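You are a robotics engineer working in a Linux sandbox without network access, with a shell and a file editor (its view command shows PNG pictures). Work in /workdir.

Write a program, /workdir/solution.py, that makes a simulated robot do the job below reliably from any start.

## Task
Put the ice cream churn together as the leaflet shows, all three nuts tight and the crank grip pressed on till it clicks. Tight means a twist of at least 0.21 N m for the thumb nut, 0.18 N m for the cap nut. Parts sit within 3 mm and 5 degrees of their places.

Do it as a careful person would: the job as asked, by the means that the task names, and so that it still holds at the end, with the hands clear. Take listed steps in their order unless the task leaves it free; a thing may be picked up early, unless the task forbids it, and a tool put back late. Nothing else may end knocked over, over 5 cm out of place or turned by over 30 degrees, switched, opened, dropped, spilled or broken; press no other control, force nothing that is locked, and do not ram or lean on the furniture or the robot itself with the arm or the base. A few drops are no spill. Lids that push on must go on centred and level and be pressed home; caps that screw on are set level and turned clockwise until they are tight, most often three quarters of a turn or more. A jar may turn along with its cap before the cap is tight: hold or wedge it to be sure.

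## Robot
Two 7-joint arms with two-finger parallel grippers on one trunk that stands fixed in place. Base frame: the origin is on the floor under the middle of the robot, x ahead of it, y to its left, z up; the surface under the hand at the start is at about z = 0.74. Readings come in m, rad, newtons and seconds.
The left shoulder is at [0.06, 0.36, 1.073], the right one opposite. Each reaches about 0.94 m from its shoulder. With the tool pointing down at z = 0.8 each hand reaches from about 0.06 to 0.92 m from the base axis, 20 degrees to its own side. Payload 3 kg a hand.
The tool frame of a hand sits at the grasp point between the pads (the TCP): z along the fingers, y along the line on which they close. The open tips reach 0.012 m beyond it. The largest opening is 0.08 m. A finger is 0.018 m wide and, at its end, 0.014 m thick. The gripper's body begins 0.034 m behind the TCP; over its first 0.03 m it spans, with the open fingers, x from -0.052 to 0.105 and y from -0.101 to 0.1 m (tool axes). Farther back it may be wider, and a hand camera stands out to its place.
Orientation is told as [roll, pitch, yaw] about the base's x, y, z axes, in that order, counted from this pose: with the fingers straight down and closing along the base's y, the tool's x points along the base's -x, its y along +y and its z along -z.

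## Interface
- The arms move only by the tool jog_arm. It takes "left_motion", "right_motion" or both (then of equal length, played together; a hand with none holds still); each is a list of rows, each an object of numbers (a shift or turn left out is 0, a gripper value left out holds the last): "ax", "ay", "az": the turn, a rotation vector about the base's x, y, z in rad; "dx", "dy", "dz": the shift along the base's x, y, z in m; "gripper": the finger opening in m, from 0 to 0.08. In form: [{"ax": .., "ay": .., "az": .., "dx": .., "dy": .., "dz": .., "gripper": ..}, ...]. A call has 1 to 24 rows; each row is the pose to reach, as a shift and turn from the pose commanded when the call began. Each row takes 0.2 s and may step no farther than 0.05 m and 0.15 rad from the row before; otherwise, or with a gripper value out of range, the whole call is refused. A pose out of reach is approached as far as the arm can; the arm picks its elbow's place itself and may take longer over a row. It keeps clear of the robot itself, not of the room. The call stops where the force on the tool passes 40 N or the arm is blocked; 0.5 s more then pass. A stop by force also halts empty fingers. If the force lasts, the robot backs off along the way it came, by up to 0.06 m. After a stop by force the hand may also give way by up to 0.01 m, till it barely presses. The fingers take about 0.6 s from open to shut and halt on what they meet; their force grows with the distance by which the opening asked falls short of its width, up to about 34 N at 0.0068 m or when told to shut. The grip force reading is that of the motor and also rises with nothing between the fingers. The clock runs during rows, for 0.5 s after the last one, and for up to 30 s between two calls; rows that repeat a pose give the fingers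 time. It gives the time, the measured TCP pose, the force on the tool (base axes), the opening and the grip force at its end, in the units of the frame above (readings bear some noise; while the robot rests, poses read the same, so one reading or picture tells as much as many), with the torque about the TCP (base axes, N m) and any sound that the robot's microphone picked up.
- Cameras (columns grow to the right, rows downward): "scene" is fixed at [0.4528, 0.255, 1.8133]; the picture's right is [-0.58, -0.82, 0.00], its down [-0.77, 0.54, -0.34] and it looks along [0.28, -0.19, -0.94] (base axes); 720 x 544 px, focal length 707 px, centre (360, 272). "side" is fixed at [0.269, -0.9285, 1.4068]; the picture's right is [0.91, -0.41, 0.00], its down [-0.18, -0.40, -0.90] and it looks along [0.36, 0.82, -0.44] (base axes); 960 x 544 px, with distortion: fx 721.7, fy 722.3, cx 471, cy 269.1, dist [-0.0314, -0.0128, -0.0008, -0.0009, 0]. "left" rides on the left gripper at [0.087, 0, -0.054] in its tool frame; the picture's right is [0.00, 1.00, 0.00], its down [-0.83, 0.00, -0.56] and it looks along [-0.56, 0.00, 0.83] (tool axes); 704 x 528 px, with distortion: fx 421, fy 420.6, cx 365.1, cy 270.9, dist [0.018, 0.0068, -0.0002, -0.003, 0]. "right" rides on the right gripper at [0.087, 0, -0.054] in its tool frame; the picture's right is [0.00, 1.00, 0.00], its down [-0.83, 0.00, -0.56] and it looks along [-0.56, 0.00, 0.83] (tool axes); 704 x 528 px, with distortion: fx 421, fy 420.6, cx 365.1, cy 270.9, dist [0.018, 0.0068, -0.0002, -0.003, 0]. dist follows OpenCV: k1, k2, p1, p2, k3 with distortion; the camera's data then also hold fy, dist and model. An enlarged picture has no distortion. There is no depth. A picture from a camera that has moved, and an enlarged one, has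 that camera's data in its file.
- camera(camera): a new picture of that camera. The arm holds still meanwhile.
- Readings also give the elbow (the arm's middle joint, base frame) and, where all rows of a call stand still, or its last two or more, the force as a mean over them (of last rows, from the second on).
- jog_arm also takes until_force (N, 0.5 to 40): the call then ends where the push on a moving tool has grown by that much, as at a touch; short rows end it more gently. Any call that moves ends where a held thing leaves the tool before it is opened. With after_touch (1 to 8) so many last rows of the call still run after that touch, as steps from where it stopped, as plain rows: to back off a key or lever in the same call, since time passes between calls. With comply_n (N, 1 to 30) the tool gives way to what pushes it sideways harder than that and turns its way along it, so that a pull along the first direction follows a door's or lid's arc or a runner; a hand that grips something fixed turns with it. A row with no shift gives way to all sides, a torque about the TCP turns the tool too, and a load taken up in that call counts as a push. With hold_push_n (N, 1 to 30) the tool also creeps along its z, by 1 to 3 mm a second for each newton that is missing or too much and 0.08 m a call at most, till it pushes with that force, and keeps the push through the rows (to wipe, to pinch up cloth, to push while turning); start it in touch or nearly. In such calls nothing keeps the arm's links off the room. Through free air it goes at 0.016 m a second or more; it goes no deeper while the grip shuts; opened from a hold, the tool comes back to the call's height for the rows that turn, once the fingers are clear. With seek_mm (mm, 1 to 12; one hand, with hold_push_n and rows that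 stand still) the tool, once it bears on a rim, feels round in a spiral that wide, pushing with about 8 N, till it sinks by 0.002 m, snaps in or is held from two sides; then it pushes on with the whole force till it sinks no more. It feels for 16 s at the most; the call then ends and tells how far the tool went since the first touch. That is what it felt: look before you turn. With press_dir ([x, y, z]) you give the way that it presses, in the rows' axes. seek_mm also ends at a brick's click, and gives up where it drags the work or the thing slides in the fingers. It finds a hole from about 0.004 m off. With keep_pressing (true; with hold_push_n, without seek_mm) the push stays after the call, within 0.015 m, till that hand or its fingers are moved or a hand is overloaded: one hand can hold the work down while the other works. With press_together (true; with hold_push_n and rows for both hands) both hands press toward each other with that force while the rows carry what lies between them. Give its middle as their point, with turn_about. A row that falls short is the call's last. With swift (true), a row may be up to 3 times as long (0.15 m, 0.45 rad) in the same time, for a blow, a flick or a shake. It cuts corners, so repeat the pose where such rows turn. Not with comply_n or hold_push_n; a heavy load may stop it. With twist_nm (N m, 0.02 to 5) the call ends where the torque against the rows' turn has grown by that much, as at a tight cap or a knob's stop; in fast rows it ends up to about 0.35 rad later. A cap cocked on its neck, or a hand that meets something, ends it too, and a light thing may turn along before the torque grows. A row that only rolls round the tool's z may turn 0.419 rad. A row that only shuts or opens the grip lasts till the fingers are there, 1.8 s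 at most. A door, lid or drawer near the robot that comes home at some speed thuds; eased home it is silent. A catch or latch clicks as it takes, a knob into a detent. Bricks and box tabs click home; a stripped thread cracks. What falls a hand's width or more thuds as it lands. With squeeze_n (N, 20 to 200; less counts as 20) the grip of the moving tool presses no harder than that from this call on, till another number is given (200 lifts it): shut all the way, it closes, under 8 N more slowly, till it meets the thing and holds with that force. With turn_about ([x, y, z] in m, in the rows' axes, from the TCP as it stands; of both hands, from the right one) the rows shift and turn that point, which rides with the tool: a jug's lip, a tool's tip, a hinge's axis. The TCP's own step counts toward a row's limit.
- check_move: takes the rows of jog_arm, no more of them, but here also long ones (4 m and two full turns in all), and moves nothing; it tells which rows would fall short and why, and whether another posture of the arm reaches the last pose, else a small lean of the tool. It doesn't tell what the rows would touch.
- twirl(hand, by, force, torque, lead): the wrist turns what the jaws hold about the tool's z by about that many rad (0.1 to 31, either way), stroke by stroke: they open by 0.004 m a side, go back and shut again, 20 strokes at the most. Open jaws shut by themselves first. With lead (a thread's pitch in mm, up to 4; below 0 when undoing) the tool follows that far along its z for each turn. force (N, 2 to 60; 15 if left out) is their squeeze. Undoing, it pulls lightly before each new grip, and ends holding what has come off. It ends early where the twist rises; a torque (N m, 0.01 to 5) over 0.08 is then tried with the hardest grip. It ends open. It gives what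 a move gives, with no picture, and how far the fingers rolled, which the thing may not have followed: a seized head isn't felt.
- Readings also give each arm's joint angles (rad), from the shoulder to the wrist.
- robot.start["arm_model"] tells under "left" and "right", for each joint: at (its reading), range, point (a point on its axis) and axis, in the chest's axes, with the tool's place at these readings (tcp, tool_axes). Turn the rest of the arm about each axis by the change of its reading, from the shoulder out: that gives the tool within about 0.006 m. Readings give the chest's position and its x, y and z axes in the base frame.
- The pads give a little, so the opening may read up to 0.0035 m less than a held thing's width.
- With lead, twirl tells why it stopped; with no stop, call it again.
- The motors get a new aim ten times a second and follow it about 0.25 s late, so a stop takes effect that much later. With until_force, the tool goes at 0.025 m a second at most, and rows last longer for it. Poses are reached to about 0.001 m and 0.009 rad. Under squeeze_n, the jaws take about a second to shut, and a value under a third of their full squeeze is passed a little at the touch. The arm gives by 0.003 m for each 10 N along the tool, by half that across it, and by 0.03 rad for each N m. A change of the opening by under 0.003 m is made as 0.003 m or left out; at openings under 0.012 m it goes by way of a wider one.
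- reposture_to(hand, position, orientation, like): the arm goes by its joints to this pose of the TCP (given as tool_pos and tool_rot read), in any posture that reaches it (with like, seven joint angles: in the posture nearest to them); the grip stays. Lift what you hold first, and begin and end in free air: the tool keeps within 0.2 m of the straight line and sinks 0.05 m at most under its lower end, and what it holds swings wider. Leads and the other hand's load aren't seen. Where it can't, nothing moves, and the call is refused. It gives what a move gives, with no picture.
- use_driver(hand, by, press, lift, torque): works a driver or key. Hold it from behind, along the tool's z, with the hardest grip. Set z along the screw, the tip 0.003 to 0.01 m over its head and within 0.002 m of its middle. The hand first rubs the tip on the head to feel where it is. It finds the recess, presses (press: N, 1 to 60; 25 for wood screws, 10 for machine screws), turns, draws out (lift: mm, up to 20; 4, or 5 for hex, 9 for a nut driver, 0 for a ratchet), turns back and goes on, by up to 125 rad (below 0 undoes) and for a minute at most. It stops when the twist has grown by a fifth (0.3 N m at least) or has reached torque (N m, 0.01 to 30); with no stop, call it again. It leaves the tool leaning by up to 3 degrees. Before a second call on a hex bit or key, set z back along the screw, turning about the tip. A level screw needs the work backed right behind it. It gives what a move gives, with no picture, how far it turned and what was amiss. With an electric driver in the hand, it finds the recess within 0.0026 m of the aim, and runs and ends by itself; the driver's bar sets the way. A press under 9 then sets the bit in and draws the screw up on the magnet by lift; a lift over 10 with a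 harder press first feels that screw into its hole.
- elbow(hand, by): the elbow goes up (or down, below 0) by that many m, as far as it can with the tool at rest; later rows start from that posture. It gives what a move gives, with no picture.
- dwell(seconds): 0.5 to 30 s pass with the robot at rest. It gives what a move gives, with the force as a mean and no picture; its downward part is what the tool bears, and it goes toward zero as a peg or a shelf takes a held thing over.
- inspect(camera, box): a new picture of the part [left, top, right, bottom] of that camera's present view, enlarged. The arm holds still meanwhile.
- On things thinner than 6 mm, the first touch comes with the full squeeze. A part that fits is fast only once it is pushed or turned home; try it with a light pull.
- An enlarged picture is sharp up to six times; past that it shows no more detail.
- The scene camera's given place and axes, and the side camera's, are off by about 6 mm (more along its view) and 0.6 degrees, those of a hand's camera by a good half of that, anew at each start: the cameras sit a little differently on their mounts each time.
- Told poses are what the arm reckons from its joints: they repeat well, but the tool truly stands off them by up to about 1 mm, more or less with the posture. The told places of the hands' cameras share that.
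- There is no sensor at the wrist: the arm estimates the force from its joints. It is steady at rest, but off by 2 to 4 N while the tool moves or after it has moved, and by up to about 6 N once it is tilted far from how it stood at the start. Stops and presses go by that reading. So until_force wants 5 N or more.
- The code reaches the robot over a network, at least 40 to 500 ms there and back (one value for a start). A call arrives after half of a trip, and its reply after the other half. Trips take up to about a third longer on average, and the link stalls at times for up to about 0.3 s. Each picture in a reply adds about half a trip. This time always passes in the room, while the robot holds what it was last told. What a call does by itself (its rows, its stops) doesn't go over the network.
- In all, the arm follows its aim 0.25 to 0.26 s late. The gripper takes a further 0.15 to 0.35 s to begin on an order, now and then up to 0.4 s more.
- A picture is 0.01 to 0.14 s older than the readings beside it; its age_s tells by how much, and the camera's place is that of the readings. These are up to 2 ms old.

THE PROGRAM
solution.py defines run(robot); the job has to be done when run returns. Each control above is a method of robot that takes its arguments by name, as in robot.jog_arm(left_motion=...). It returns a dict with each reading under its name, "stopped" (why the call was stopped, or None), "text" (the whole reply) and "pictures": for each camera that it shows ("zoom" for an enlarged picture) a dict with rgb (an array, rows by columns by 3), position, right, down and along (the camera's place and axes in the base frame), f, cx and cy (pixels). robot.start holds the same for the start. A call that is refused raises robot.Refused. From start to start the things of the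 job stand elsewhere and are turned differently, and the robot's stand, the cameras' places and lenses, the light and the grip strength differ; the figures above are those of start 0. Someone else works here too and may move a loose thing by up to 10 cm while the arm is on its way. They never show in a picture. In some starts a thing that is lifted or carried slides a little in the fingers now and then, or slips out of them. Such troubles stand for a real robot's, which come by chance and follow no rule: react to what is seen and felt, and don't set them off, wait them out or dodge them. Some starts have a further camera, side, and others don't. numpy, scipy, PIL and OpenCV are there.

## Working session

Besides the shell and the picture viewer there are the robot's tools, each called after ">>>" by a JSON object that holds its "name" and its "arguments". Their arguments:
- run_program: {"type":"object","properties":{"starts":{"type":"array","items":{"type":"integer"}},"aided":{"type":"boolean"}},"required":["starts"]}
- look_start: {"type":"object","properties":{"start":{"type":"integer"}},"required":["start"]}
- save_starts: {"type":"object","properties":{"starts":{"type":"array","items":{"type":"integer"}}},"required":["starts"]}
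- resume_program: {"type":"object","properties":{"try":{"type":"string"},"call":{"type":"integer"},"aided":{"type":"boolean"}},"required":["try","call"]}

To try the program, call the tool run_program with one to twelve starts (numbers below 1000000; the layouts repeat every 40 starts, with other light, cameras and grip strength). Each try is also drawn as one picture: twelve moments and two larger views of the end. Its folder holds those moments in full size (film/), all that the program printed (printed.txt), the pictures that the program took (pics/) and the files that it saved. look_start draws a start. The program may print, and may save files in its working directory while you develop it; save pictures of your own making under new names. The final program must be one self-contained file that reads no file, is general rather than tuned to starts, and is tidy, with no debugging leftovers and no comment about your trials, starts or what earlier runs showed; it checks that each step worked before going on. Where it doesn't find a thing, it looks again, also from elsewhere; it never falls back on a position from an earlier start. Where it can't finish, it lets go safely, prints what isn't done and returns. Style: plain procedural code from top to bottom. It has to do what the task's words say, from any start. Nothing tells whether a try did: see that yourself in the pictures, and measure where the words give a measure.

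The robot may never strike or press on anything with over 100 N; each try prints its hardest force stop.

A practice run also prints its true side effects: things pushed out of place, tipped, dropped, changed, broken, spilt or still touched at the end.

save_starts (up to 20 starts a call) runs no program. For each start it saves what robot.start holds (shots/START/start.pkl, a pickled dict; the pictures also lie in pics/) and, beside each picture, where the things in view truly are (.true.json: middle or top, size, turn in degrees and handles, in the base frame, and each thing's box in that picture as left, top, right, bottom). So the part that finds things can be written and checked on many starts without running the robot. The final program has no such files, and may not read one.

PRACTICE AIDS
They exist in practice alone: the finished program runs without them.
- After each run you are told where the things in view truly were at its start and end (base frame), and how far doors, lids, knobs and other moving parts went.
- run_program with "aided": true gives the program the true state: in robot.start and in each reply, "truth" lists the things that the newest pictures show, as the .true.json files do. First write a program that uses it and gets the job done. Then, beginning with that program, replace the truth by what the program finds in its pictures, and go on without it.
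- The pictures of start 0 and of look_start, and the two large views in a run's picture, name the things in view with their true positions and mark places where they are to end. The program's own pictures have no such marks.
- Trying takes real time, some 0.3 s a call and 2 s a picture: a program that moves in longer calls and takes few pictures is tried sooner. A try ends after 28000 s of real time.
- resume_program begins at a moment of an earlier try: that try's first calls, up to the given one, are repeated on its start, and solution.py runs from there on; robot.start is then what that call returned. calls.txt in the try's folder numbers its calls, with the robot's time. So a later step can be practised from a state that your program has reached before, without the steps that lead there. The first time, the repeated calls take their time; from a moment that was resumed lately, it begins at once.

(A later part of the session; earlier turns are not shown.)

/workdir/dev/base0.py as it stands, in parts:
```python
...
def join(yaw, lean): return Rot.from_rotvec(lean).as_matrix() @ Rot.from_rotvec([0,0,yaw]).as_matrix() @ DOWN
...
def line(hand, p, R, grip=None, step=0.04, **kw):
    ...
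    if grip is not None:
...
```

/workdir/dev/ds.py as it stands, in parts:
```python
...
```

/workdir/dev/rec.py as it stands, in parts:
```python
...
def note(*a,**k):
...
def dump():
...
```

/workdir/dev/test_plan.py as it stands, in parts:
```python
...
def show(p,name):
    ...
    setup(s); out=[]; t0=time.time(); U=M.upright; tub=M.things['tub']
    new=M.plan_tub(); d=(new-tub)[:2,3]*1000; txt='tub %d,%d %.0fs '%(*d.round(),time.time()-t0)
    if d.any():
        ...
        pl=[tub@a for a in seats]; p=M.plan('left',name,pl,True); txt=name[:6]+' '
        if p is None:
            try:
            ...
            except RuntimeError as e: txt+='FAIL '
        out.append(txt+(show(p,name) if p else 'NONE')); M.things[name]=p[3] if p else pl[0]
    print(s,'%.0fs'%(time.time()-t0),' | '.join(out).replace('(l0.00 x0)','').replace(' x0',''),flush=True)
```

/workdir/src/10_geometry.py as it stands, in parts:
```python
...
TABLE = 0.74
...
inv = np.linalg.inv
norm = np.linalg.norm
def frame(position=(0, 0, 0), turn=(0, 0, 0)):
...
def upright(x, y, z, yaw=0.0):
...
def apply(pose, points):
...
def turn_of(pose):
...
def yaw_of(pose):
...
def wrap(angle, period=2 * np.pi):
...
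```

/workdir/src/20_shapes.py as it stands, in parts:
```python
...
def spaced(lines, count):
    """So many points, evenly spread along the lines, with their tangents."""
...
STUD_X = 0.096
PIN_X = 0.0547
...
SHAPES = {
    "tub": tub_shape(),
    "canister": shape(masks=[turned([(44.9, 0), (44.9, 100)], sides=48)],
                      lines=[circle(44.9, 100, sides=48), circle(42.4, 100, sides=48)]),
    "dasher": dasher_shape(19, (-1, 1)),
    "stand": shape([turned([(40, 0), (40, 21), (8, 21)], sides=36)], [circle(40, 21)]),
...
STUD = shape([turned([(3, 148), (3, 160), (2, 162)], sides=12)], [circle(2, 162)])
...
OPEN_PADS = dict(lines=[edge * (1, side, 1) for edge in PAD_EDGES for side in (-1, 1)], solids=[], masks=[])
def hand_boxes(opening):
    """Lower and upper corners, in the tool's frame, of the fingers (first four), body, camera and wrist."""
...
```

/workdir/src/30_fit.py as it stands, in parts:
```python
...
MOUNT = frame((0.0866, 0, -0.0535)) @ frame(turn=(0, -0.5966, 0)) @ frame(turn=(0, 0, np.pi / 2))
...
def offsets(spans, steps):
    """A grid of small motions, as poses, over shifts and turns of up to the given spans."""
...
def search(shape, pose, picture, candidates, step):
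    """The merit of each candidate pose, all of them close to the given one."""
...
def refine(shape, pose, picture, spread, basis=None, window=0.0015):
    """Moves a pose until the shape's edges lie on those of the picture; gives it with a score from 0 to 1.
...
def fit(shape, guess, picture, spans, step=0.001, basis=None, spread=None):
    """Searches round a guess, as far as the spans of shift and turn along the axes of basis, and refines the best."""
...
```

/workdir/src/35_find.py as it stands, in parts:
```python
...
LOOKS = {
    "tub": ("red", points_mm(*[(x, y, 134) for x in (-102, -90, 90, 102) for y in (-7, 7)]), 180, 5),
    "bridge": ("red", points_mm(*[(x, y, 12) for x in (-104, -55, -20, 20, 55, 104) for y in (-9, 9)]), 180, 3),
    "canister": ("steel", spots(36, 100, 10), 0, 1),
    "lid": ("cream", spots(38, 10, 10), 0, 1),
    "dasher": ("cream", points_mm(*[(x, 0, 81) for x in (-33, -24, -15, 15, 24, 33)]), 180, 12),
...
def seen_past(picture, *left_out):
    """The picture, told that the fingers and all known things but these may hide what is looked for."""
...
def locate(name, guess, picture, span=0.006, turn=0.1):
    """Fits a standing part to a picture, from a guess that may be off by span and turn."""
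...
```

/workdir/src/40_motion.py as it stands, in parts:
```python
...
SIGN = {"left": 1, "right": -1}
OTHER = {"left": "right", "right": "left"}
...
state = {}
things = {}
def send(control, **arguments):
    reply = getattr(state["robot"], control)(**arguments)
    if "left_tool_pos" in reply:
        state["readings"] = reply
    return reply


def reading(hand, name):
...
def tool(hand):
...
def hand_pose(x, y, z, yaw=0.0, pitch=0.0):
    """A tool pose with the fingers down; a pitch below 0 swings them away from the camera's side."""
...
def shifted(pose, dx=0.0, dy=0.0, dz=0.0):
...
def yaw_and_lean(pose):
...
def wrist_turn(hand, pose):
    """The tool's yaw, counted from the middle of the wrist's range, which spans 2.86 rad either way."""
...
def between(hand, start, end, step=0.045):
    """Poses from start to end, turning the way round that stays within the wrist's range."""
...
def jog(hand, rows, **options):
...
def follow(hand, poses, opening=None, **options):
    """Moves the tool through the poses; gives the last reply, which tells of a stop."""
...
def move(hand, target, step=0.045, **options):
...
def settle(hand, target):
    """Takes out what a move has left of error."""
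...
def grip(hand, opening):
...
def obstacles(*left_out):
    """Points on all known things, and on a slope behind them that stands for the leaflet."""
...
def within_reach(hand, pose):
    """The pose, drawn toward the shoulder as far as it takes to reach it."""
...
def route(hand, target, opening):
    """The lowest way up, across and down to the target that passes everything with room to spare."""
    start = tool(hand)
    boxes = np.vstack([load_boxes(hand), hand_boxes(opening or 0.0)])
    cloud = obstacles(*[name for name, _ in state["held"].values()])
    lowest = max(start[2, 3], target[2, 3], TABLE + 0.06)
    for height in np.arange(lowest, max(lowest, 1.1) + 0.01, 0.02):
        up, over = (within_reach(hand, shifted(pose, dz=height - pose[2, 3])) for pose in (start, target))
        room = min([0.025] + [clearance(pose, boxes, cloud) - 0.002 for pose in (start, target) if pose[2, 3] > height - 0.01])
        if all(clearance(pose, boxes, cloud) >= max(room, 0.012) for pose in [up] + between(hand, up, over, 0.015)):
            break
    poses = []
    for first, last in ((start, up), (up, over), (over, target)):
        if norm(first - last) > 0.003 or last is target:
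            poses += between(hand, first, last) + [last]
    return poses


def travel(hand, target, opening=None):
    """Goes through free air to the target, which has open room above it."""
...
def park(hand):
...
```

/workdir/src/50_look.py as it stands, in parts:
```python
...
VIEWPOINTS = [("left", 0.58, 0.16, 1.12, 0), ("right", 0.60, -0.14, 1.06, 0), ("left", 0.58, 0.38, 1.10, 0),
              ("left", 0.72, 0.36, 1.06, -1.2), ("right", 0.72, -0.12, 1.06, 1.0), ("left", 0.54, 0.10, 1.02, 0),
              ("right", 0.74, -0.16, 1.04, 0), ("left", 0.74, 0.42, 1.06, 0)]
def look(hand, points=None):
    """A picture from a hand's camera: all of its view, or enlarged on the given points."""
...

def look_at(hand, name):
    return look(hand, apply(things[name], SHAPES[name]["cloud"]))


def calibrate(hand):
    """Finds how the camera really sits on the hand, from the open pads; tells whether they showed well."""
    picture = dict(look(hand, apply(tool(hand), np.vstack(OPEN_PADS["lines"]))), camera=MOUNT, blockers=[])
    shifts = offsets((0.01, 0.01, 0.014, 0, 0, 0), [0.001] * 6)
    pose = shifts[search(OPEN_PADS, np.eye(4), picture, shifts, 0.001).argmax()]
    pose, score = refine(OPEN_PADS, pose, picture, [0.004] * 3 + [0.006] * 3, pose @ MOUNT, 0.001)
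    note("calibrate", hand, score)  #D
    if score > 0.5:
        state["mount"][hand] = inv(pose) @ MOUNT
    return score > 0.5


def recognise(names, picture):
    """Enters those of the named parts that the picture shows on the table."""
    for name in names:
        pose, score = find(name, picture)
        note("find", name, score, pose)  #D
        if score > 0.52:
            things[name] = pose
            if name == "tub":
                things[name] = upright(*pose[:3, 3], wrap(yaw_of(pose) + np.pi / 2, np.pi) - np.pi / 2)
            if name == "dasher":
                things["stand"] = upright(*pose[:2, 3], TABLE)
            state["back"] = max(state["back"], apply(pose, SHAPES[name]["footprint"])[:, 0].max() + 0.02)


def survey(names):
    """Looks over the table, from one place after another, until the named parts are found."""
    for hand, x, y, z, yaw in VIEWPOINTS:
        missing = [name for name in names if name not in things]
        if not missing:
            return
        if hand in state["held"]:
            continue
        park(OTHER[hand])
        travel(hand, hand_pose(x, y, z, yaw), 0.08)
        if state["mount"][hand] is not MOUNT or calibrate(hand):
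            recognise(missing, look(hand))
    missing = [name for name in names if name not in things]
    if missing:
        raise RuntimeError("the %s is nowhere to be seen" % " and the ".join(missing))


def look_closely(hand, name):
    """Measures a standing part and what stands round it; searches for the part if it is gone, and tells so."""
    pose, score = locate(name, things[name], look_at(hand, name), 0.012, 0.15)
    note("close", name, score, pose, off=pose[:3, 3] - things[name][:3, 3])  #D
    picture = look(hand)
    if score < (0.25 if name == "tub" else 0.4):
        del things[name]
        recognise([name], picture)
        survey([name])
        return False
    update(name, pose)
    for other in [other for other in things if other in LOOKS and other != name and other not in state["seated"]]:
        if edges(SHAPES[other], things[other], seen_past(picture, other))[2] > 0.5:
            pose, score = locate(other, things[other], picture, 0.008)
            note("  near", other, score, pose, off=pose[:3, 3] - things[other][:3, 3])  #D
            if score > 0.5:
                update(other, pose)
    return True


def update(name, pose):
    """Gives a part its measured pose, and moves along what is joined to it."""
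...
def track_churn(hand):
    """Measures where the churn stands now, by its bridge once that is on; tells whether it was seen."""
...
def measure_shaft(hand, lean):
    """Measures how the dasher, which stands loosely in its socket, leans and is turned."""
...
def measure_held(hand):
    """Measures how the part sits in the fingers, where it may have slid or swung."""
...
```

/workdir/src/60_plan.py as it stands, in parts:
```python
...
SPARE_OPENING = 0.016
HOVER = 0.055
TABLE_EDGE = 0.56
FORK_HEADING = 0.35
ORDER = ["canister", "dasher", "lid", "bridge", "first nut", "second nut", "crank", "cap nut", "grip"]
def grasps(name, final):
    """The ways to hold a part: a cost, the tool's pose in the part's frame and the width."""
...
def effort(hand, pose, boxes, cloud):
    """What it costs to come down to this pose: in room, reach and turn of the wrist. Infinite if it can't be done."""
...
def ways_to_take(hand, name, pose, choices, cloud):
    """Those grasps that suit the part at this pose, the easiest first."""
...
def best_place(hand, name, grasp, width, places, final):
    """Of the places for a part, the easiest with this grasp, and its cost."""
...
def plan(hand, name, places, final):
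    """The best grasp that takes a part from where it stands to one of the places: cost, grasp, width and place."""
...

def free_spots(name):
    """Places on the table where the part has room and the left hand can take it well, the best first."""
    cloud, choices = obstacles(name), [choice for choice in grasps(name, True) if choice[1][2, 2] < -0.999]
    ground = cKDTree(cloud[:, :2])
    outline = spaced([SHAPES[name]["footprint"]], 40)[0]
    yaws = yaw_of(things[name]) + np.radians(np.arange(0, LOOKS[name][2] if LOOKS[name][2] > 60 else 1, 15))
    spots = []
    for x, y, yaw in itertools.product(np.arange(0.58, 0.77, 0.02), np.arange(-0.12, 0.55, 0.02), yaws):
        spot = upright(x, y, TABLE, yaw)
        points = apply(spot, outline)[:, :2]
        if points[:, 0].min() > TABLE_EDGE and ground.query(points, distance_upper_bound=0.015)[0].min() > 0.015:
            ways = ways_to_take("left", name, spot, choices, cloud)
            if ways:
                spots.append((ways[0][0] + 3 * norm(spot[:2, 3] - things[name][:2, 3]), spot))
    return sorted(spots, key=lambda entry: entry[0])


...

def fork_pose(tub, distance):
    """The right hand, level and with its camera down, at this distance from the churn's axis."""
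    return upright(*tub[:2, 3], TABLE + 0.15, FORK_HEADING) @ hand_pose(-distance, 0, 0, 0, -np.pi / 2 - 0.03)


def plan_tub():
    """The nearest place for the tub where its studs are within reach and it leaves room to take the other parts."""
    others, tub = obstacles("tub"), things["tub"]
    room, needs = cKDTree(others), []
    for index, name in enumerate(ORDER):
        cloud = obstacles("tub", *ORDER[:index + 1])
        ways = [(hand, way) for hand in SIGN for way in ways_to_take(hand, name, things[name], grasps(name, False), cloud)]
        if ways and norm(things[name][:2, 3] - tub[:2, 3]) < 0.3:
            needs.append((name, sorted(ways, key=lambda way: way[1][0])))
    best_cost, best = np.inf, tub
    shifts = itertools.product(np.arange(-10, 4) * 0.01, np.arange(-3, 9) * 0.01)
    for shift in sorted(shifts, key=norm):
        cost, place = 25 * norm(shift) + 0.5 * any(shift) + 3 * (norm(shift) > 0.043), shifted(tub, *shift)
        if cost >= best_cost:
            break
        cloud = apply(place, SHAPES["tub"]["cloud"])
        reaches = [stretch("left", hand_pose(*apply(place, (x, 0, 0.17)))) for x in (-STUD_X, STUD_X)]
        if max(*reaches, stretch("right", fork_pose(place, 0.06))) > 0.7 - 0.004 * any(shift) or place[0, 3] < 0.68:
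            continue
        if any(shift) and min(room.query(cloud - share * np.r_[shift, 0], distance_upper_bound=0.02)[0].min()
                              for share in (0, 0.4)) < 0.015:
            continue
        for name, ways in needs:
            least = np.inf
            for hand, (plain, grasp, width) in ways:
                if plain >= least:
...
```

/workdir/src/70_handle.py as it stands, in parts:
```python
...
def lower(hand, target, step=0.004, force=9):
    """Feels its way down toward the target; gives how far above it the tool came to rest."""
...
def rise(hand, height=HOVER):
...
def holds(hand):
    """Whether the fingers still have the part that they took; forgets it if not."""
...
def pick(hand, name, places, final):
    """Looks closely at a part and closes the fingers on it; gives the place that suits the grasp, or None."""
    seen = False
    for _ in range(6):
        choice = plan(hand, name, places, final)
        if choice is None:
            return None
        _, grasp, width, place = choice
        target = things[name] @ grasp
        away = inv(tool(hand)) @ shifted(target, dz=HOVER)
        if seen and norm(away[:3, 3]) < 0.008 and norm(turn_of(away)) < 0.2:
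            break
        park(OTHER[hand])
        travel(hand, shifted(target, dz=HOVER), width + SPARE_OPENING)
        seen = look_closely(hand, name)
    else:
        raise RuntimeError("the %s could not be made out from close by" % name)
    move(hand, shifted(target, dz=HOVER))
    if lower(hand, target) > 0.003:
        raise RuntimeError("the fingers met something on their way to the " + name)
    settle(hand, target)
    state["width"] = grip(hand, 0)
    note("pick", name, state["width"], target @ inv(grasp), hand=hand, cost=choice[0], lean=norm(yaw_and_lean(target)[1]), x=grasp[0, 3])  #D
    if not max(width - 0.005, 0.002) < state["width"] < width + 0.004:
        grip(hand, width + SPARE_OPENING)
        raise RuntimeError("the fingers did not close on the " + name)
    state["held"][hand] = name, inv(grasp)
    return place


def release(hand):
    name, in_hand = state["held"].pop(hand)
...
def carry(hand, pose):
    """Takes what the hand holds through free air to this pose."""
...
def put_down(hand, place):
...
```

```bash
cd /workdir; python3 - <<'E'
p='src/60_plan.py'; s=open(p).read()
a=s.index('def free_spots'); b=s.index('def fork_pose')
s=s[:a]+'''def plan_move(name, drawback):
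    """The hand and the free place on the table to move a part with and to, at the least cost and drawback."""
    cloud, start = obstacles(name), things[name]
    ground, outline = cKDTree(cloud[:, :2]), spaced([SHAPES[name]["footprint"]], 40)[0]
    ways = [(hand, way) for hand in SIGN for way in ways_to_take(hand, name, start, grasps(name, False), cloud)[:6]]
    turns = np.radians(np.arange(0, 360, 15 if name == "bridge" else 40))
    spots = [upright(x, y, TABLE, yaw_of(start) + turn) for x, y, turn
             in itertools.product(np.arange(0.58, 0.77, 0.02), np.arange(-0.32, 0.55, 0.02), turns)]
    best = (np.inf, None, None)
    for cost, spot in sorted(((5 * norm(spot[:2, 3] - start[:2, 3]), spot) for spot in spots), key=lambda entry: entry[0]):
        if not ways or cost + min(way[0] for _, way in ways) > best[0] - 0.4:
            break
        points = apply(spot, outline)[:, :2]
        if points[:, 0].min() < TABLE_EDGE or ground.query(points, distance_upper_bound=0.016)[0].min() < 0.015:
            continue
        more, hand = min((plain + effort(hand, spot @ grasp, hand_boxes(width + SPARE_OPENING), cloud), hand)
                         for hand, (plain, grasp, width) in ways)
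        if cost + more < best[0]:
            best = min(best, (cost + more + drawback(spot), hand, spot), key=lambda entry: entry[0])
    note("plan move", name, *best)  #D
    return best[1:]


def plan_handover(name):
    """How to move a part so that the left hand can take it to the churn; failing that, how to make room round it."""
    cloud = obstacles(name)
    level = [choice for choice in grasps(name, True) if choice[1][2, 2] < -0.999]
    hand, spot = plan_move(name, lambda spot: min((way[0] for way in ways_to_take("left", name, spot, level, cloud)),
                                                  default=np.inf))
    if hand:
        return hand, name, spot
    body = cKDTree(apply(things[name], SHAPES[name]["cloud"]))
    loose = [other for other in ORDER if other in things and other != name and other not in state["seated"]]
    gaps = {other: body.query(things[other][:3, 3])[0] for other in loose}
    for other in sorted((other for other in loose if gaps[other] < 0.13), key=gaps.get):
        hand, spot = plan_move(other, lambda spot: 0 if body.query(spot[:3, 3])[0] > 0.15 and spot[1, 3] < -0.1 else np.inf)
        if hand:
            return hand, other, spot
    raise RuntimeError("neither hand can get at the " + name)


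'''+s[b:]
open(p,'w').write(s)
p='dev/test_plan.py'; s=open(p).read()
a=s.index("        if p is None:"); b=s.index("        out.append(txt+(show")
s=s[:a]+'''        for k in range(4):
            if p is not None: break
            try:
                h,n,spot=M.plan_handover(name); q=M.plan(h,n,[spot],False); txt+=h[0].upper()+(n[:4] if n!=name else '')+show(q,n)+'>%d,%d '%tuple(spot[:2,3]*1000); M.things[n]=spot; p=M.plan('left',name,pl,True)
            except RuntimeError as e: txt+='FAIL '; break
'''+s[b:]
s=s.replace("M.things[name]=p[3] if p else pl[0]","M.things[name]=p[3] if p else pl[0]; M.state['seated'].append(name)")
open(p,'w').write(s)

p='src/70_handle.py'; s=open(p).read()
s=s.replace('''gives the place that suits the grasp, or None."""''','''tells whether a grasp suits one of the places."""''')
s=s.replace("            return None\n        _, grasp, width, place = choice","            return False\n        _, grasp, width, _ = choice")
s=s.replace("    return place\n\n\ndef release","    return True\n\n\ndef release")
s+='''def fetch(name, seats):
    """Gets a part into the left hand, by way of another place on the table where need be."""
    for _ in range(6):
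        survey([name])
        if pick("left", name, [things["tub"] @ seat for seat in seats], True):
            return rise("left")
        hand, part, spot = plan_handover(name)
        if pick(hand, part, [spot], False):
            state["spot"] = spot
            rise(hand)
            put_down(hand, spot)
    raise RuntimeError("the %s could not be brought within reach" % name)


def hold_over(name, seats, height):
    """Holds a part this high over the easiest of its seats, which are given in the tub's frame; gives that seat."""
    if "left" not in state["held"]:
        fetch(name, seats)
    places = [things["tub"] @ seat for seat in seats]
    place = best_place("left", name, inv(state["held"]["left"][1]), state["width"], places, True)[1]
    seat = inv(things["tub"]) @ place
    carry("left", shifted(place, dz=height))
    if not measure_held("left"):
        raise RuntimeError("the %s does not sit in the fingers as it was taken" % name)
    if not track_churn("left"):
        raise RuntimeError("the churn is not where it stood")
    return seat


def around(radius, count):
    return [upright(radius * np.cos(angle), radius * np.sin(angle), 0) for angle in np.arange(count) * 2 * np.pi / count]


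PROBES = [np.eye(4)] + around(0.0012, 6) + around(0.0024, 10)


def slide_on(goal, entry, probes=PROBES):
    """Lowers the held part to the goal, above which the fit begins at the height entry.

    Where it comes to bear too high, it is lifted and tried again a little off. Tells whether it got there.
    """
    name, in_hand = state["held"]["left"]
    target = goal @ inv(in_hand)
    move("left", shifted(target, dz=tool("left")[2, 3] - target[2, 3]))
    short = entry + 0.004 + lower("left", shifted(target, dz=entry + 0.004), 0.002)
    for probe in probes:
        target = goal @ probe @ inv(in_hand)
        settle("left", shifted(target, dz=short))
        short = lower("left", shifted(target, dz=-0.006), 0.0012, 7) - 0.006
        note("slide", name, tool("left") @ in_hand, short=short, force=np.array(reading("left", "wrist_force")) / 1000)  #D
        if not holds("left"):
            raise RuntimeError("the %s slipped out of the fingers" % name)
        if short < min(0.003, entry / 2):
            return True
        rise("left", 0.004)
        short += 0.004
    rise("left", 0.02)
    return False


def press(hand, force):
    """Presses down with this force and eases off; gives the lowest height of the tool."""
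    jog(hand, [{"dz": 0.0}] * 12, hold_push_n=force)
    note("press", force, tool(hand)[:3, 3], np.array(reading(hand, "wrist_force")) / 1000)  #D
    return tool(hand)[2, 3]


'''
open(p,'w').write(s)

p='src/40_motion.py'; s=open(p).read()
s=s.replace('''        state["readings"] = reply
    return reply
''','''        state["readings"] = reply
    state["heard"] += "".join(line for line in reply["text"].splitlines() if line.startswith("heard"))
    return reply
''')
s=s.replace("            poses += between(hand, first, last) + [last]","            poses += between(hand, first, last, 0.03 if hand in state[\"held\"] else 0.045) + [last]")
open(p,'w').write(s)
E
cat > src/80_steps.py <<'E'
# ---------------------------------------------------------------- the steps of the leaflet

ANY_TURN = np.radians(np.arange(0, 360, 15))
EITHER_WAY = (0, np.pi)


def seats_at(x, height, turns):
    return [upright(x, 0, height, turn) for turn in turns]


def on_axis(height):
    """Where the dasher's shaft passes this height above the table."""
    return apply(things["dasher"], (0, 0, TABLE + height - things["dasher"][2, 3]))


def centred(pose, point):
    return shifted(pose, *(point[:2] - pose[:2, 3]))


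def confirm(name, place):
    """Looks whether a part that has been let go sits in its place, and counts it to the churn if so."""
    things[name] = place
    rise("left")
    pose, score = locate(name, place, look_at("left", name), 0.004)
    note("confirm", name, score, pose, off=pose[:3, 3] - place[:3, 3])  #D
    if score < 0.3 or norm(pose[:3, 3] - place[:3, 3]) > 0.003:
        raise RuntimeError("the %s does not sit in its place" % name)
    things[name] = pose
    state["seated"].append(name)


def place_tub():
    """Measures the tub, and draws it a little way over the table where the arms need that."""
    for _ in range(4):
        survey(list(LOOKS))
        park("right")
        over = within_reach("left", hand_pose(*things["tub"][:2, 3], 0.99, yaw_of(things["tub"]) + np.pi / 2))
        travel("left", over, 0.08)
        if not look_closely("left", "tub"):
            continue
        place = plan_tub(state.setdefault("tub at first", things["tub"]))
        if norm(place - things["tub"]) < 0.008:
            return
        if not pick("left", "tub", [place], False):
            raise RuntimeError("the left hand cannot get at the tub")
        lower("left", place @ inv(state["held"]["left"][1]), 0.003, 25)
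        release("left")
        things["tub"] = upright(*things["tub"][:2, 3], TABLE, yaw_of(things["tub"]))
        rise("left", 0.08)
    raise RuntimeError("the tub could not be brought within reach")


def seat_canister():
    seat = hold_over("canister", seats_at(0, 0.014, ANY_TURN), 0.105)
    if not slide_on(things["tub"] @ seat, 0.014):
        raise RuntimeError("the canister does not go into its ring")
    release("left")
    confirm("canister", things["tub"] @ seat)


def seat_dasher():
    seat = hold_over("dasher", seats_at(0, 0.018, EITHER_WAY), 0.115)
    place = centred(things["tub"] @ seat, things["canister"][:3, 3])
    if not slide_on(place, 0.012):
        raise RuntimeError("the dasher does not go into its socket")
    release("left")
    things["dasher"] = place
    rise("left")
    if not measure_shaft("left", 0.08):
        raise RuntimeError("the dasher does not stand in the canister")
    state["seated"].append("dasher")


def seat_lid():
    seat = hold_over("lid", seats_at(0, 0.1075, ANY_TURN), 0.08)
    place = centred(things["tub"] @ seat, things["canister"][:3, 3])
    in_hand = state["held"]["left"][1]
    if not slide_on(centred(shifted(place, dz=0.028), on_axis(0.152)), 0.0145):
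        raise RuntimeError("the lid does not go over the shaft")
    settle("left", shifted(place, dz=0.012) @ inv(in_hand))
    short = lower("left", shifted(place, dz=-0.004) @ inv(in_hand), 0.0012, 12) - 0.004
    note("lid down", "lid", tool("left") @ in_hand, short=short)  #D
    release("left")
    rise("left", 0.02)
    over = hand_pose(*place[:2, 3], place[2, 3] + 0.025 + 0.012, yaw_and_lean(tool("left"))[0])
    move("left", shifted(over, dz=0.015))
    grip("left", 0.02)
    settle("left", shifted(over, dz=0.012))
    lower("left", shifted(over, dz=-0.005), 0.0015)
    if press("left", 28) > over[2, 3] + 0.0015:
        raise RuntimeError("the lid does not go home")
    rise("left", 0.012)
    grip("left", 0.05)
    things["dasher"] = upright(*place[:2, 3], things["dasher"][2, 3], yaw_of(things["dasher"]))
    confirm("lid", place)


def seat_bridge():
    seat = hold_over("bridge", seats_at(0, 0.136, EITHER_WAY), 0.052)
    if not slide_on(things["tub"] @ seat, 0.026, PROBES[:1]):
        raise RuntimeError("the bridge does not go over the studs")
    release("left")
    confirm("bridge", things["tub"] @ seat)


def twist():
    """Turns the nut between the jaws on in small steps; gives the twist that it bore, read as it is let go."""
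    turns = np.arange(-5, 6) * np.pi / 3
    turn = turns[abs(wrist_turn("left", tool("left")) + turns - 1.0).argmin()]
    move("left", tool("left") @ frame(turn=(0, 0, -turn - 0.08)))
    jog("left", [{"az": -0.04}, {"az": -0.08}, {"az": -0.08}])
    free, opening = reading("left", "wrist_torque")[2], reading("left", "opening")
    jog("left", [{"gripper": 0.0}], squeeze_n=200)
    for _ in range(30):
        jog("left", [{"az": -0.04}] * 2)
        if reading("left", "wrist_torque")[2] - free > 0.33:
            break
    borne = reading("left", "wrist_torque")[2]
    grip("left", opening)
    note("twist", free, borne, reading("left", "wrist_torque")[2], steps=_ + 1)  #D
    return min(borne - free, borne - reading("left", "wrist_torque")[2] + 0.03)


def screw_down(name, place):
    """Runs the nut that the left hand has set on its thread down to its place, and tightens it."""
    lowest = (place @ inv(state["held"].pop("left")[1]))[2, 3] - 0.001
    things[name] = place
    for _ in range(9):
        if tool("left")[2, 3] < lowest:
            move("left", shifted(tool("left"), dz=lowest - tool("left")[2, 3]))
        reply = send("twirl", hand="left", by=25, force=15, torque=0.3, lead=1)
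        note("twirl", name, tool("left")[:3, 3], reply["stopped"])  #D
        if reply["stopped"] and twist() > 0.27:
            return
    raise RuntimeError("the %s does not come tight" % name)


def seat_thumb_nut(name, x):
    seat = hold_over(name, seats_at(x, 0.148, ANY_TURN), 0.034)
    stud = things["tub"] @ upright(x, 0, 0)
    picture = seen_past(look("left", apply(stud, STUD["cloud"])), "tub")
    pose, score = fit(STUD, stud, picture, (0.002, 0.002, 0, 0, 0, 0), 0.0005)
    note("stud", name, score, pose[:3, 3], off=pose[:3, 3] - stud[:3, 3])  #D
    place = centred(things["tub"] @ seat, (pose if score > 0.3 else stud)[:3, 3])
    if not slide_on(shifted(place, dz=0.006), 0.008):
        raise RuntimeError("the %s does not go on its stud" % name)
    screw_down(name, place)
    confirm(name, centred(place @ upright(0, 0, 0, yaw_and_lean(tool("left"))[0] - yaw_of(place)), tool("left")[:3, 3]))


def swing(centre, angle):
    """Takes the left hand round the upright axis through this point."""
    pivot, count = frame(centre), int(abs(angle) / 0.04) + 1
    follow("left", [pivot @ upright(0, 0, 0, angle * (index + 1) / count) @ inv(pivot) @ tool("left") for index in range(count)])


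def seat_crank():
    seat = hold_over("crank", seats_at(0, 0.1495, [-np.pi / 2]), 0.042)
    measure_shaft("left", 0.015)
    place = centred(things["tub"] @ seat, on_axis(0.16))
    place = place @ upright(0, 0, 0, wrap(yaw_of(things["dasher"]) - yaw_of(place), np.pi / 2))
    turns = [upright(0, 0, 0, turn) for turn in (0, 0.12, -0.12, 0.24, -0.24)]
    if not slide_on(place, 0.0095, turns + PROBES[1:7]):
        raise RuntimeError("the crank does not go on the square of the shaft")
    crank = tool("left") @ state["held"]["left"][1]
    rise("left", 0.001)
    swing(crank[:3, 3], wrap(FORK_HEADING + np.pi + 0.03 - yaw_of(crank)))
    release("left")
    state["seated"].append("crank")
    rise("left")
    if not measure_crank():
        state["seated"].remove("crank")
        raise RuntimeError("the crank does not sit on the shaft")


def measure_crank():
    """Measures which way the crank points; it may droop until the cap nut is tight."""
    pose, score = fit(SHAPES["crank"], things["crank"], seen_past(look_at("left", "crank"), "crank", "dasher"),
                      (0.001, 0.001, 0, 0, 0.2, 0.25), spread=(0.001, 0.001, 0.001, 0.03, 0.1, 0.1))
    note("crank", "crank", score, pose)  #D
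    if score > 0.3:
        things["crank"] = pose
    return score > 0.3


def straight(hand, target, step=0.04, **options):
    """Moves the tool along a line, turning it the shortest way."""
    start = tool(hand)
    shift, turn = target[:3, 3] - start[:3, 3], turn_of(target @ inv(start))
    count = int(max(norm(shift) / step, norm(turn) / 0.12)) + 1
    shares = (np.arange(count) + 1) / count
    return follow(hand, [shifted(frame(start[:3, 3], turn * share) @ frame(turn=turn_of(start)), *shift * share)
                         for share in shares], **options)


FORK_START = (0.56, -0.1, 1.03)


def fork_crank():
    """Sets the fingers of the right hand on either side of the crank, so that it cannot turn along with the nut."""
    park("right")
    travel("right", hand_pose(0.54, -0.26, 1.03), 0.048)
    send("reposture_to", hand="right", position=FORK_START, orientation=[0, -np.pi / 2 - 0.03, FORK_HEADING],
         like=[1.45, 1.15, -0.9, 1.55, -2.3, 0.65, -2.9])
    state["forked"] = True
    churn = centred(things["tub"], on_axis(0.16))
    straight("right", fork_pose(churn, 0.15))
    settle_level = fork_pose(churn, 0.11)
    straight("right", settle_level, 0.02)
    for _ in range(3):
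        straight("right", fork_pose(churn, 0.06), 0.003, until_force=8)
    if norm(tool("right")[:3, 3] - fork_pose(churn, 0.06)[:3, 3]) > 0.004:
        raise RuntimeError("the right hand cannot get at the crank")
    grip("right", 0.034)


def unfork():
    if state.pop("forked", False):
        grip("right", 0.048)
        straight("right", tool("right") @ frame((0, 0, -0.09)), 0.015)
        straight("right", shifted(tool("right"), *(FORK_START - tool("right")[:3, 3])))
        send("reposture_to", hand="right", position=[0.54, -0.3, 1.03], orientation=[0, 0, 0], like=[0.1, 0, 0, 2.2, 0, 0.9, 0.1])


def seat_cap_nut():
    seat = hold_over("cap nut", seats_at(0, 0.161, ANY_TURN), 0.03)
    measure_shaft("left", 0.015)
    place = centred(things["tub"] @ seat, on_axis(0.17))
    if not slide_on(shifted(place, dz=0.006), 0.004):
        raise RuntimeError("the cap nut does not go on the shaft")
    fork_crank()
    screw_down("cap nut", place)
    unfork()
    confirm("cap nut", centred(place @ upright(0, 0, 0, yaw_and_lean(tool("left"))[0] - yaw_of(place)), tool("left")[:3, 3]))
    things["crank"] = upright(*things["cap nut"][:2, 3], TABLE + 0.1495, FORK_HEADING + np.pi - 0.1)
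    travel("left", hand_pose(*apply(things["crank"], (0.04, 0, 0.085)), FORK_HEADING), 0.05)
    if not measure_crank():
        raise RuntimeError("the crank is not to be seen on the shaft")


def seat_grip():
    pin = inv(things["tub"]) @ things["crank"] @ upright(PIN_X, 0, 0)
    seat = hold_over("grip", [upright(*pin[:2, 3], 0.16, turn) for turn in ANY_TURN], 0.046)
    measure_crank()
    place = centred(things["tub"] @ seat, apply(things["crank"], (PIN_X, 0, 0.03)))
    state["heard"] = ""
    if not slide_on(shifted(place, dz=0.002), 0.0245):
        raise RuntimeError("the grip does not go on its pin")
    release("left")
    over = hand_pose(*tool("left")[:2, 3], place[2, 3] + 0.046 + 0.012, yaw_and_lean(tool("left"))[0])
    move("left", shifted(over, dz=0.012), 0.012)
    grip("left", 0)
    lower("left", shifted(over, dz=-0.005), 0.0015)
    for force in (14, 22, 29, 35):
        if "snap" not in state["heard"]:
            press("left", force)
    rise("left", 0.012)
    grip("left", 0.025 + SPARE_OPENING)
    if "snap" not in state["heard"]:
        raise RuntimeError("the grip does not click home")
    confirm("grip", centred(place, over[:3, 3]))


def square_crank():
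    """Turns the crank by its grip until it stands square to the bridge, toward the robot."""
    for _ in range(4):
        travel("left", hand_pose(*apply(things["crank"], (PIN_X, 0, 0.1)), yaw_of(things["crank"]) + np.pi), 0.044)
        if not (track_churn("left") and measure_crank()):
            raise RuntimeError("the churn is not where it stood")
        angle = wrap(yaw_of(things["tub"]) - np.pi / 2 - yaw_of(things["crank"]))
        note("square", np.degrees(angle))  #D
        if abs(angle) < 0.025:
            return
        target = hand_pose(*apply(things["crank"], (PIN_X, 0, 0.0475)), yaw_of(things["crank"]) + np.pi)
        move("left", shifted(target, dz=0.04))
        if lower("left", target) > 0.003:
            raise RuntimeError("the fingers met something on their way to the grip")
        grip("left", 0)
        swing(things["crank"][:3, 3], angle)
        grip("left", 0.044)
        rise("left")
        things["crank"] = things["crank"] @ upright(0, 0, 0, angle)
        things["grip"] = things["crank"] @ upright(PIN_X, 0, 0.0105)
    raise RuntimeError("the crank does not stay square to the bridge")


E
cat > src/90_run.py <<'E'
STEPS = [
    ("place the tub", place_tub),
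    ("seat the canister", seat_canister),
    ("seat the dasher", seat_dasher),
    ("press on the lid", seat_lid),
    ("lay on the bridge", seat_bridge),
    ("tighten the first thumb nut", lambda: seat_thumb_nut("first nut", STUD_X)),
    ("tighten the second thumb nut", lambda: seat_thumb_nut("second nut", -STUD_X)),
    ("put on the crank", seat_crank),
    ("tighten the cap nut", seat_cap_nut),
    ("press on the grip", seat_grip),
    ("set the crank square", square_crank),
]


def run(robot):
    state.update(robot=robot, readings=robot.start, held={}, seated=[], heard="", back=0.9,
                 mount={hand: MOUNT for hand in SIGN})
    for title, step in STEPS:
        step()
    park("left")
E
python3 - <<'E'
p='/workdir/src/60_plan.py'; s=open(p).read()
s=s.replace('''def plan_tub():
    """The nearest place for the tub where its studs are within reach and it leaves room to take the other parts."""''','''def plan_tub(home):
    """A place for the tub, close to its home, where its studs are in reach and the other parts have room."""''')
s=s.replace('''        cost, place = 25 * norm(shift) + 0.5 * any(shift) + 3 * (norm(shift) > 0.043), shifted(tub, *shift)
        if cost >= best_cost:
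            break
''','''        cost, place = 25 * norm(shift) + 0.8 * any(shift), shifted(tub, *shift)
        if cost >= best_cost:
            break
        cost += 3 * (any(shift) and norm(place[:2, 3] - home[:2, 3]) > 0.043)
''').replace("> 0.7 - 0.004 * any(shift)","> 0.703 - 0.006 * any(shift)")
open(p,'w').write(s)
p='/workdir/dev/test_plan.py'; s=open(p).read().replace("M.plan_tub()","M.plan_tub(tub)"); open(p,'w').write(s)
p='/workdir/src/50_look.py'; s=open(p).read()
s=s.replace('''def look_at(hand''','''def look_at(hand''')
s=s.replace('''        if state["mount"][hand] is not MOUNT or calibrate(hand):
''','''        if state["mount"][hand] is not MOUNT or calibrate(hand):
''')
open(p,'w').write(s)
p='/workdir/src/70_handle.py'; s=open(p).read()
s=s.replace('''        park(OTHER[hand])
        travel(hand, shifted(target, dz=HOVER), width + SPARE_OPENING)
''','''        park(OTHER[hand])
        calibrate(hand)
        travel(hand, shifted(target, dz=HOVER), width + SPARE_OPENING)
''')
open(p,'w').write(s)
p='/workdir/src/50_look.py'; s=open(p).read()
a=s.index('def calibrate'); b=s.index('def recognise')
s=s[:a]+'''def calibrate(hand):
    """Finds, once, how the camera really sits on the hand, from the edges of the open pads."""
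    for _, x, y, z, yaw in [viewpoint for viewpoint in VIEWPOINTS if viewpoint[0] == hand]:
        if state["mount"][hand] is MOUNT:
            travel(hand, hand_pose(x, y, z, yaw), 0.08)
            picture = dict(look(hand, apply(tool(hand), np.vstack(OPEN_PADS["lines"]))), camera=MOUNT, blockers=[])
            shifts = offsets((0.01, 0.01, 0.014, 0, 0, 0), [0.001] * 6)
            pose = shifts[search(OPEN_PADS, np.eye(4), picture, shifts, 0.001).argmax()]
            pose, score = refine(OPEN_PADS, pose, picture, [0.004] * 3 + [0.006] * 3, pose @ MOUNT, 0.001)
            note("calibrate", hand, score)  #D
            if score > 0.5:
                state["mount"][hand] = inv(pose) @ MOUNT
    if state["mount"][hand] is MOUNT:
        raise RuntimeError("the %s camera does not show the pads" % hand)


'''+s[b:]
s=s.replace('''        travel(hand, hand_pose(x, y, z, yaw), 0.08)
        if state["mount"][hand] is not MOUNT or calibrate(hand):
            recognise(missing, look(hand))
''','''        calibrate(hand)
        travel(hand, hand_pose(x, y, z, yaw), 0.08)
        recognise(missing, look(hand))
''')
open(p,'w').write(s)
E
cat > /tmp/e3.py <<'E'
def run(robot):
    state.update(robot=robot, readings=robot.start, held={}, seated=[], heard="", back=0.9, mount={hand: MOUNT for hand in SIGN})
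    try:
        for title, step in STEPS:
            note('== '+title); step()
        park("left"); park("right")
    except Exception: _tb.print_exc(file=__import__('sys').stdout)
    finally: dump()
E
cp /tmp/e3.py dev/straight.py; dev/mk dev/straight.py
OMP_NUM_THREADS=1 python3 dev/test_plan.py 0 20 2>&1 | cut -d'|' -f1,5-10
```

```text
1425 solution.py
0 18s tub -10,10 2s 0.8 | bridge R1.8(l0.15 x10)>620,-219 1.3(l0.00 x40) | first  0.7 | second 0.6 | crank R3.0(l0.45 x54)>640,-39 0.4 | cap nu R0.2>640,-139 0.5 | grip 0.2
20 15s tub -40,10 3s 0.6 | bridge R2.1(l0.15 x20)>720,-59 0.8 | first  -0.3 | second R0.4(l0.15)>620,-159 0.3 | crank R3.2(l0.45 x54)>620,-159 0.5 | cap nu 0.1 | grip R-0.3>680,-99 0.0
```

```bash
cd /workdir; wc -l src/* dev/rec.py
```

```text
   48 src/10_geometry.py
  124 src/20_shapes.py
  165 src/30_fit.py
   88 src/35_find.py
  177 src/40_motion.py
  148 src/50_look.py
  167 src/60_plan.py
  147 src/70_handle.py
  286 src/80_steps.py
   21 src/90_run.py
   46 dev/rec.py
 1417 total
```

>>> {"name": "run_program", "arguments": {"starts": [12,4,11], "aided": true}}

```text
start 12: the program ran to its end; ended at 169 s after 121 calls; force stops 0; side effects: ch can is still touched; picture: runs/021_start12/film.png
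truly, at the start (base frame, m): churn tub middle [0.735, 0.16, 0.821], turned -87.0 degrees; churn canister middle [0.624, 0.347, 0.79], turned -103.0 degrees; dasher middle [0.776, 0.338, 0.82], turned -102.0 degrees; canister lid middle [0.754, 0.47, 0.753], turned -69.0 degrees; churn bridge middle [0.678, -0.051, 0.746], turned -1.0 degrees; churn crank middle [0.799, -0.174, 0.758], turned -93.0 degrees; thumb nut middle [0.607, -0.108, 0.747], turned -92.0 degrees; thumb nut middle [0.636, -0.196, 0.747], turned -74.0 degrees; cap nut middle [0.711, -0.116, 0.75], turned -96.0 degrees; crank grip middle [0.699, -0.185, 0.763], turned -114.0 degrees; dasher stand middle [0.776, 0.338, 0.751], turned -102.0 degrees
truly, at the end (base frame, m): churn tub middle [0.736, 0.16, 0.821], turned -87.0 degrees; churn canister middle [0.73, 0.163, 0.837], turned -161.0 degrees; dasher middle [0.776, 0.338, 0.82], turned -102.0 degrees; canister lid middle [0.754, 0.47, 0.753], turned -69.0 degrees; churn bridge middle [0.678, -0.051, 0.746], turned -1.0 degrees; churn crank middle [0.799, -0.174, 0.758], turned -93.0 degrees; thumb nut middle [0.607, -0.108, 0.747], turned -92.0 degrees; thumb nut middle [0.636, -0.196, 0.747], turned -74.0 degrees; cap nut middle [0.711, -0.116, 0.75], turned -96.0 degrees; crank grip middle [0.699, -0.185, 0.763], turned -114.0 degrees; dasher stand middle [0.776, 0.338, 0.751], turned -102.0 degrees; churn leaflet middle [1.031, 0.032, 0.873], turned -105.0 degrees; jar lid middle [0.676, -0.705, 0.76], turned -90.0 degrees
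2)  ERR(1.5 2.3 -95.6)
89 t132 slide canister [736.3 162.3 762.5 y-57.2 t0.2] short=0.0083 force=(-0.2 0.3 -2.8)  ERR(0.3 3.3 -95.5)
95 t139 slide canister [734.7 161.7 762.8 y-57.2 t0.2] short=0.0087 force=(-0.3 -0.7 -2.3)  ERR(-1.3 2.7 -95.2)
101 t146 slide canister [732.2 161.3 763.5 y-57.7 t0.3] short=0.0096 force=(-0.4 -1.0 -2.4)  ERR(-3.8 2.3 -94.5)
107 t153 slide canister [733.4 159.5 763.8 y-57.3 t0.3] short=0.0095 force=(-1.1 0.3 -2.4)  ERR(-2.6 0.5 -94.2)
113 t160 slide canister [734.0 158.0 763.4 y-57.3 t0.2] short=0.0094 force=(0.1 -0.6 -2.5)  ERR(-2.0 -1.0 -94.6)
119 t167 slide canister [736.3 158.3 762.1 y-57.3 t0.4] short=0.0078 force=(-1.2 -0.3 -2.5)  ERR(0.3 -0.7 -95.9)
Traceback (most recent call last):
  File "solution.py", line 1422, in run
    note('== '+title); step()
                       ~~~~^^
  File "solution.py", line 1120, in seat_canister
    raise RuntimeError("the canister does not go into its ring")
RuntimeError: the canister does not go into its ring

start 4: the program ran to its end; ended at 202 s after 138 calls; force stops 0; side effects: ch can is still touched; picture: runs/021_start4/film.png
truly, at the start (base frame, m): churn tub middle [0.787, 0.162, 0.821], turned -83.0 degrees; churn canister middle [0.597, 0.256, 0.79], turned -87.0 degrees; dasher middle [0.858, 0.353, 0.82], turned -112.0 degrees; canister lid middle [0.626, 0.411, 0.753], turned -120.0 degrees; churn bridge middle [0.841, -0.016, 0.746], turned -11.0 degrees; churn crank middle [0.846, -0.152, 0.758], turned -97.0 degrees; thumb nut middle [0.687, -0.03, 0.747], turned -72.0 degrees; thumb nut middle [0.676, -0.089, 0.747], turned -100.0 degrees; cap nut middle [0.636, 0.01, 0.75], turned -71.0 degrees; crank grip middle [0.772, -0.208, 0.763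], turned -81.0 degrees
truly, at the end (base frame, m): churn tub middle [0.787, 0.223, 0.821], turned -81.0 degrees; churn canister middle [0.785, 0.224, 0.835], turned -140.0 degrees; dasher middle [0.858, 0.353, 0.82], turned -112.0 degrees; canister lid middle [0.626, 0.411, 0.753], turned -120.0 degrees; churn bridge middle [0.841, -0.016, 0.746], turned -11.0 degrees; churn crank middle [0.846, -0.152, 0.758], turned -97.0 degrees; thumb nut middle [0.687, -0.03, 0.747], turned -72.0 degrees; thumb nut middle [0.676, -0.089, 0.747], turned -100.0 degrees; cap nut middle [0.636, 0.01, 0.75], turned -71.0 degrees; crank grip middle [0.772, -0.208, 0.763], turned -81.0 degrees; dasher stand middle [0.858, 0.353, 0.751], turned -112.0 degrees; churn leaflet middle [1.079, 0.257, 0.873], turned -91.0 degrees; jar lid middle [0.676, -0.705, 0.76], turned -90.0 degrees
 0.9)  ERR(3.2 1.0 -94.2)
111 t168 slide canister [788.7 223.7 762.9 y-51.8 t0.4] short=0.0086 force=(3.5 -1.0 -2.0)  ERR(1.7 1.7 -94.1)
117 t175 slide canister [787.0 223.7 762.7 y-52.2 t0.3] short=0.0085 force=(2.9 -2.0 -2.2)  ERR(0.0 1.7 -94.3)
121 t181 slide canister [786.4 222.2 762.6 y-52.2 t0.1] short=0.0086 force=(3.2 -1.8 0.2)  ERR(-0.6 0.2 -94.4)
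127 t188 slide canister [785.9 221.1 762.9 y-52.2 t0.1] short=0.0088 force=(3.0 -1.6 -1.9)  ERR(-1.1 -0.9 -94.1)
132 t194 slide canister [786.7 219.1 762.3 y-52.2 t0.1] short=0.0084 force=(1.8 -0.2 -1.7)  ERR(-0.3 -2.9 -94.7)
136 t200 slide canister [790.1 218.2 759.9 y-52.5 t0.4] short=0.0057 force=(3.2 -1.6 0.0)  ERR(3.1 -3.8 -97.1)
Traceback (most recent call last):
  File "solution.py", line 1422, in run
    note('== '+title); step()
                       ~~~~^^
  File "solution.py", line 1120, in seat_canister
    raise RuntimeError("the canister does not go into its ring")
RuntimeError: the canister does not go into its ring

start 11: the program ran to its end; ended at 99 s after 58 calls; force stops 0; side effects: ch dasher is still touched; picture: runs/021_start11/film.png
truly, at the start (base frame, m): churn tub middle [0.795, 0.133, 0.821], turned -86.0 degrees; churn canister middle [0.617, 0.29, 0.79], turned -67.0 degrees; dasher middle [0.813, 0.342, 0.82], turned -51.0 degrees; canister lid middle [0.794, 0.484, 0.753], turned -104.0 degrees; churn bridge middle [0.731, -0.038, 0.746], turned -2.0 degrees; churn crank middle [0.826, -0.124, 0.758], turned -96.0 degrees; thumb nut middle [0.622, -0.114, 0.747], turned -85.0 degrees; thumb nut middle [0.641, -0.183, 0.747], turned -106.0 degrees; cap nut middle [0.735, -0.106, 0.75], turned -100.0 degrees; crank grip middle [0.692, -0.194, 0.763], turned -60.0 degrees; dasher stand middle [0.813, 0.342, 0.751], turned -51.0 degrees
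truly, at the end (base frame, m): churn tub middle [0.772, 0.143, 0.821], turned -92.0 degrees; churn canister middle [0.771, 0.143, 0.804], turned -130.0 degrees; dasher middle [0.771, 0.142, 0.919], turned -110.0 degrees; canister lid middle [0.794, 0.484, 0.753], turned -104.0 degrees; churn bridge middle [0.731, -0.038, 0.746], turned -2.0 degrees; churn crank middle [0.826, -0.124, 0.758], turned -96.0 degrees; thumb nut middle [0.622, -0.114, 0.747], turned -85.0 degrees; thumb nut middle [0.641, -0.183, 0.747], turned -106.0 degrees; cap nut middle [0.735, -0.106, 0.75], turned -100.0 degrees; crank grip middle [0.692, -0.194, 0.763], turned -60.0 degrees; dasher stand middle [0.813, 0.342, 0.751], turned -51.0 degrees; churn leaflet middle [1.098, 0.098, 0.873], turned -84.0 degrees; jar lid middle [0.676, -0.705, 0.76], turned -90.0 degrees
ose dasher 0.73 [813.0 341.6 744.0 y128.9 t0.0] off=(-0.9 0.4 -0.0)  ERR(-0.0 -0.4 -0.0) -0.1
50 t86   near tub 0.52 [771.0 142.8 740.0 y-91.2 t0.0] off=(-0.8 1.2 0.0)  ERR(-1.0 -0.2 0.0) 0.8
50 t86   near first nut 0.65 [621.4 -110.5 740.0 y4.9 t0.0] off=(-0.4 0.7 -0.0)  ERR(-0.6 3.5 -0.0) -0.1
56 t94 pick dasher 0.0137 [813.0 341.6 744.0 y128.9 t0.0] hand=left cost=-0.17 lean=0.0000 x=0.0000  ERR(-0.0 -0.4 -0.0) -0.1
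58 t99 LOST dasher 0.0044 
Traceback (most recent call last):
  File "solution.py", line 1422, in run
    note('== '+title); step()
                       ~~~~^^
  File "solution.py", line 1126, in seat_dasher
    seat = hold_over("dasher", seats_at(0, 0.018, EITHER_WAY), 0.115)
  File "solution.py", line 1019, in hold_over
    carry("left", shifted(place, dz=height))
    ~~~~~^^^^^^^^^^^^^^^^^^^^^^^^^^^^^^^^^^^
  File "solution.py", line 983, in carry
    raise RuntimeError("the %s slipped out of the fingers" % name)
RuntimeError: the dasher slipped out of the fingers
```

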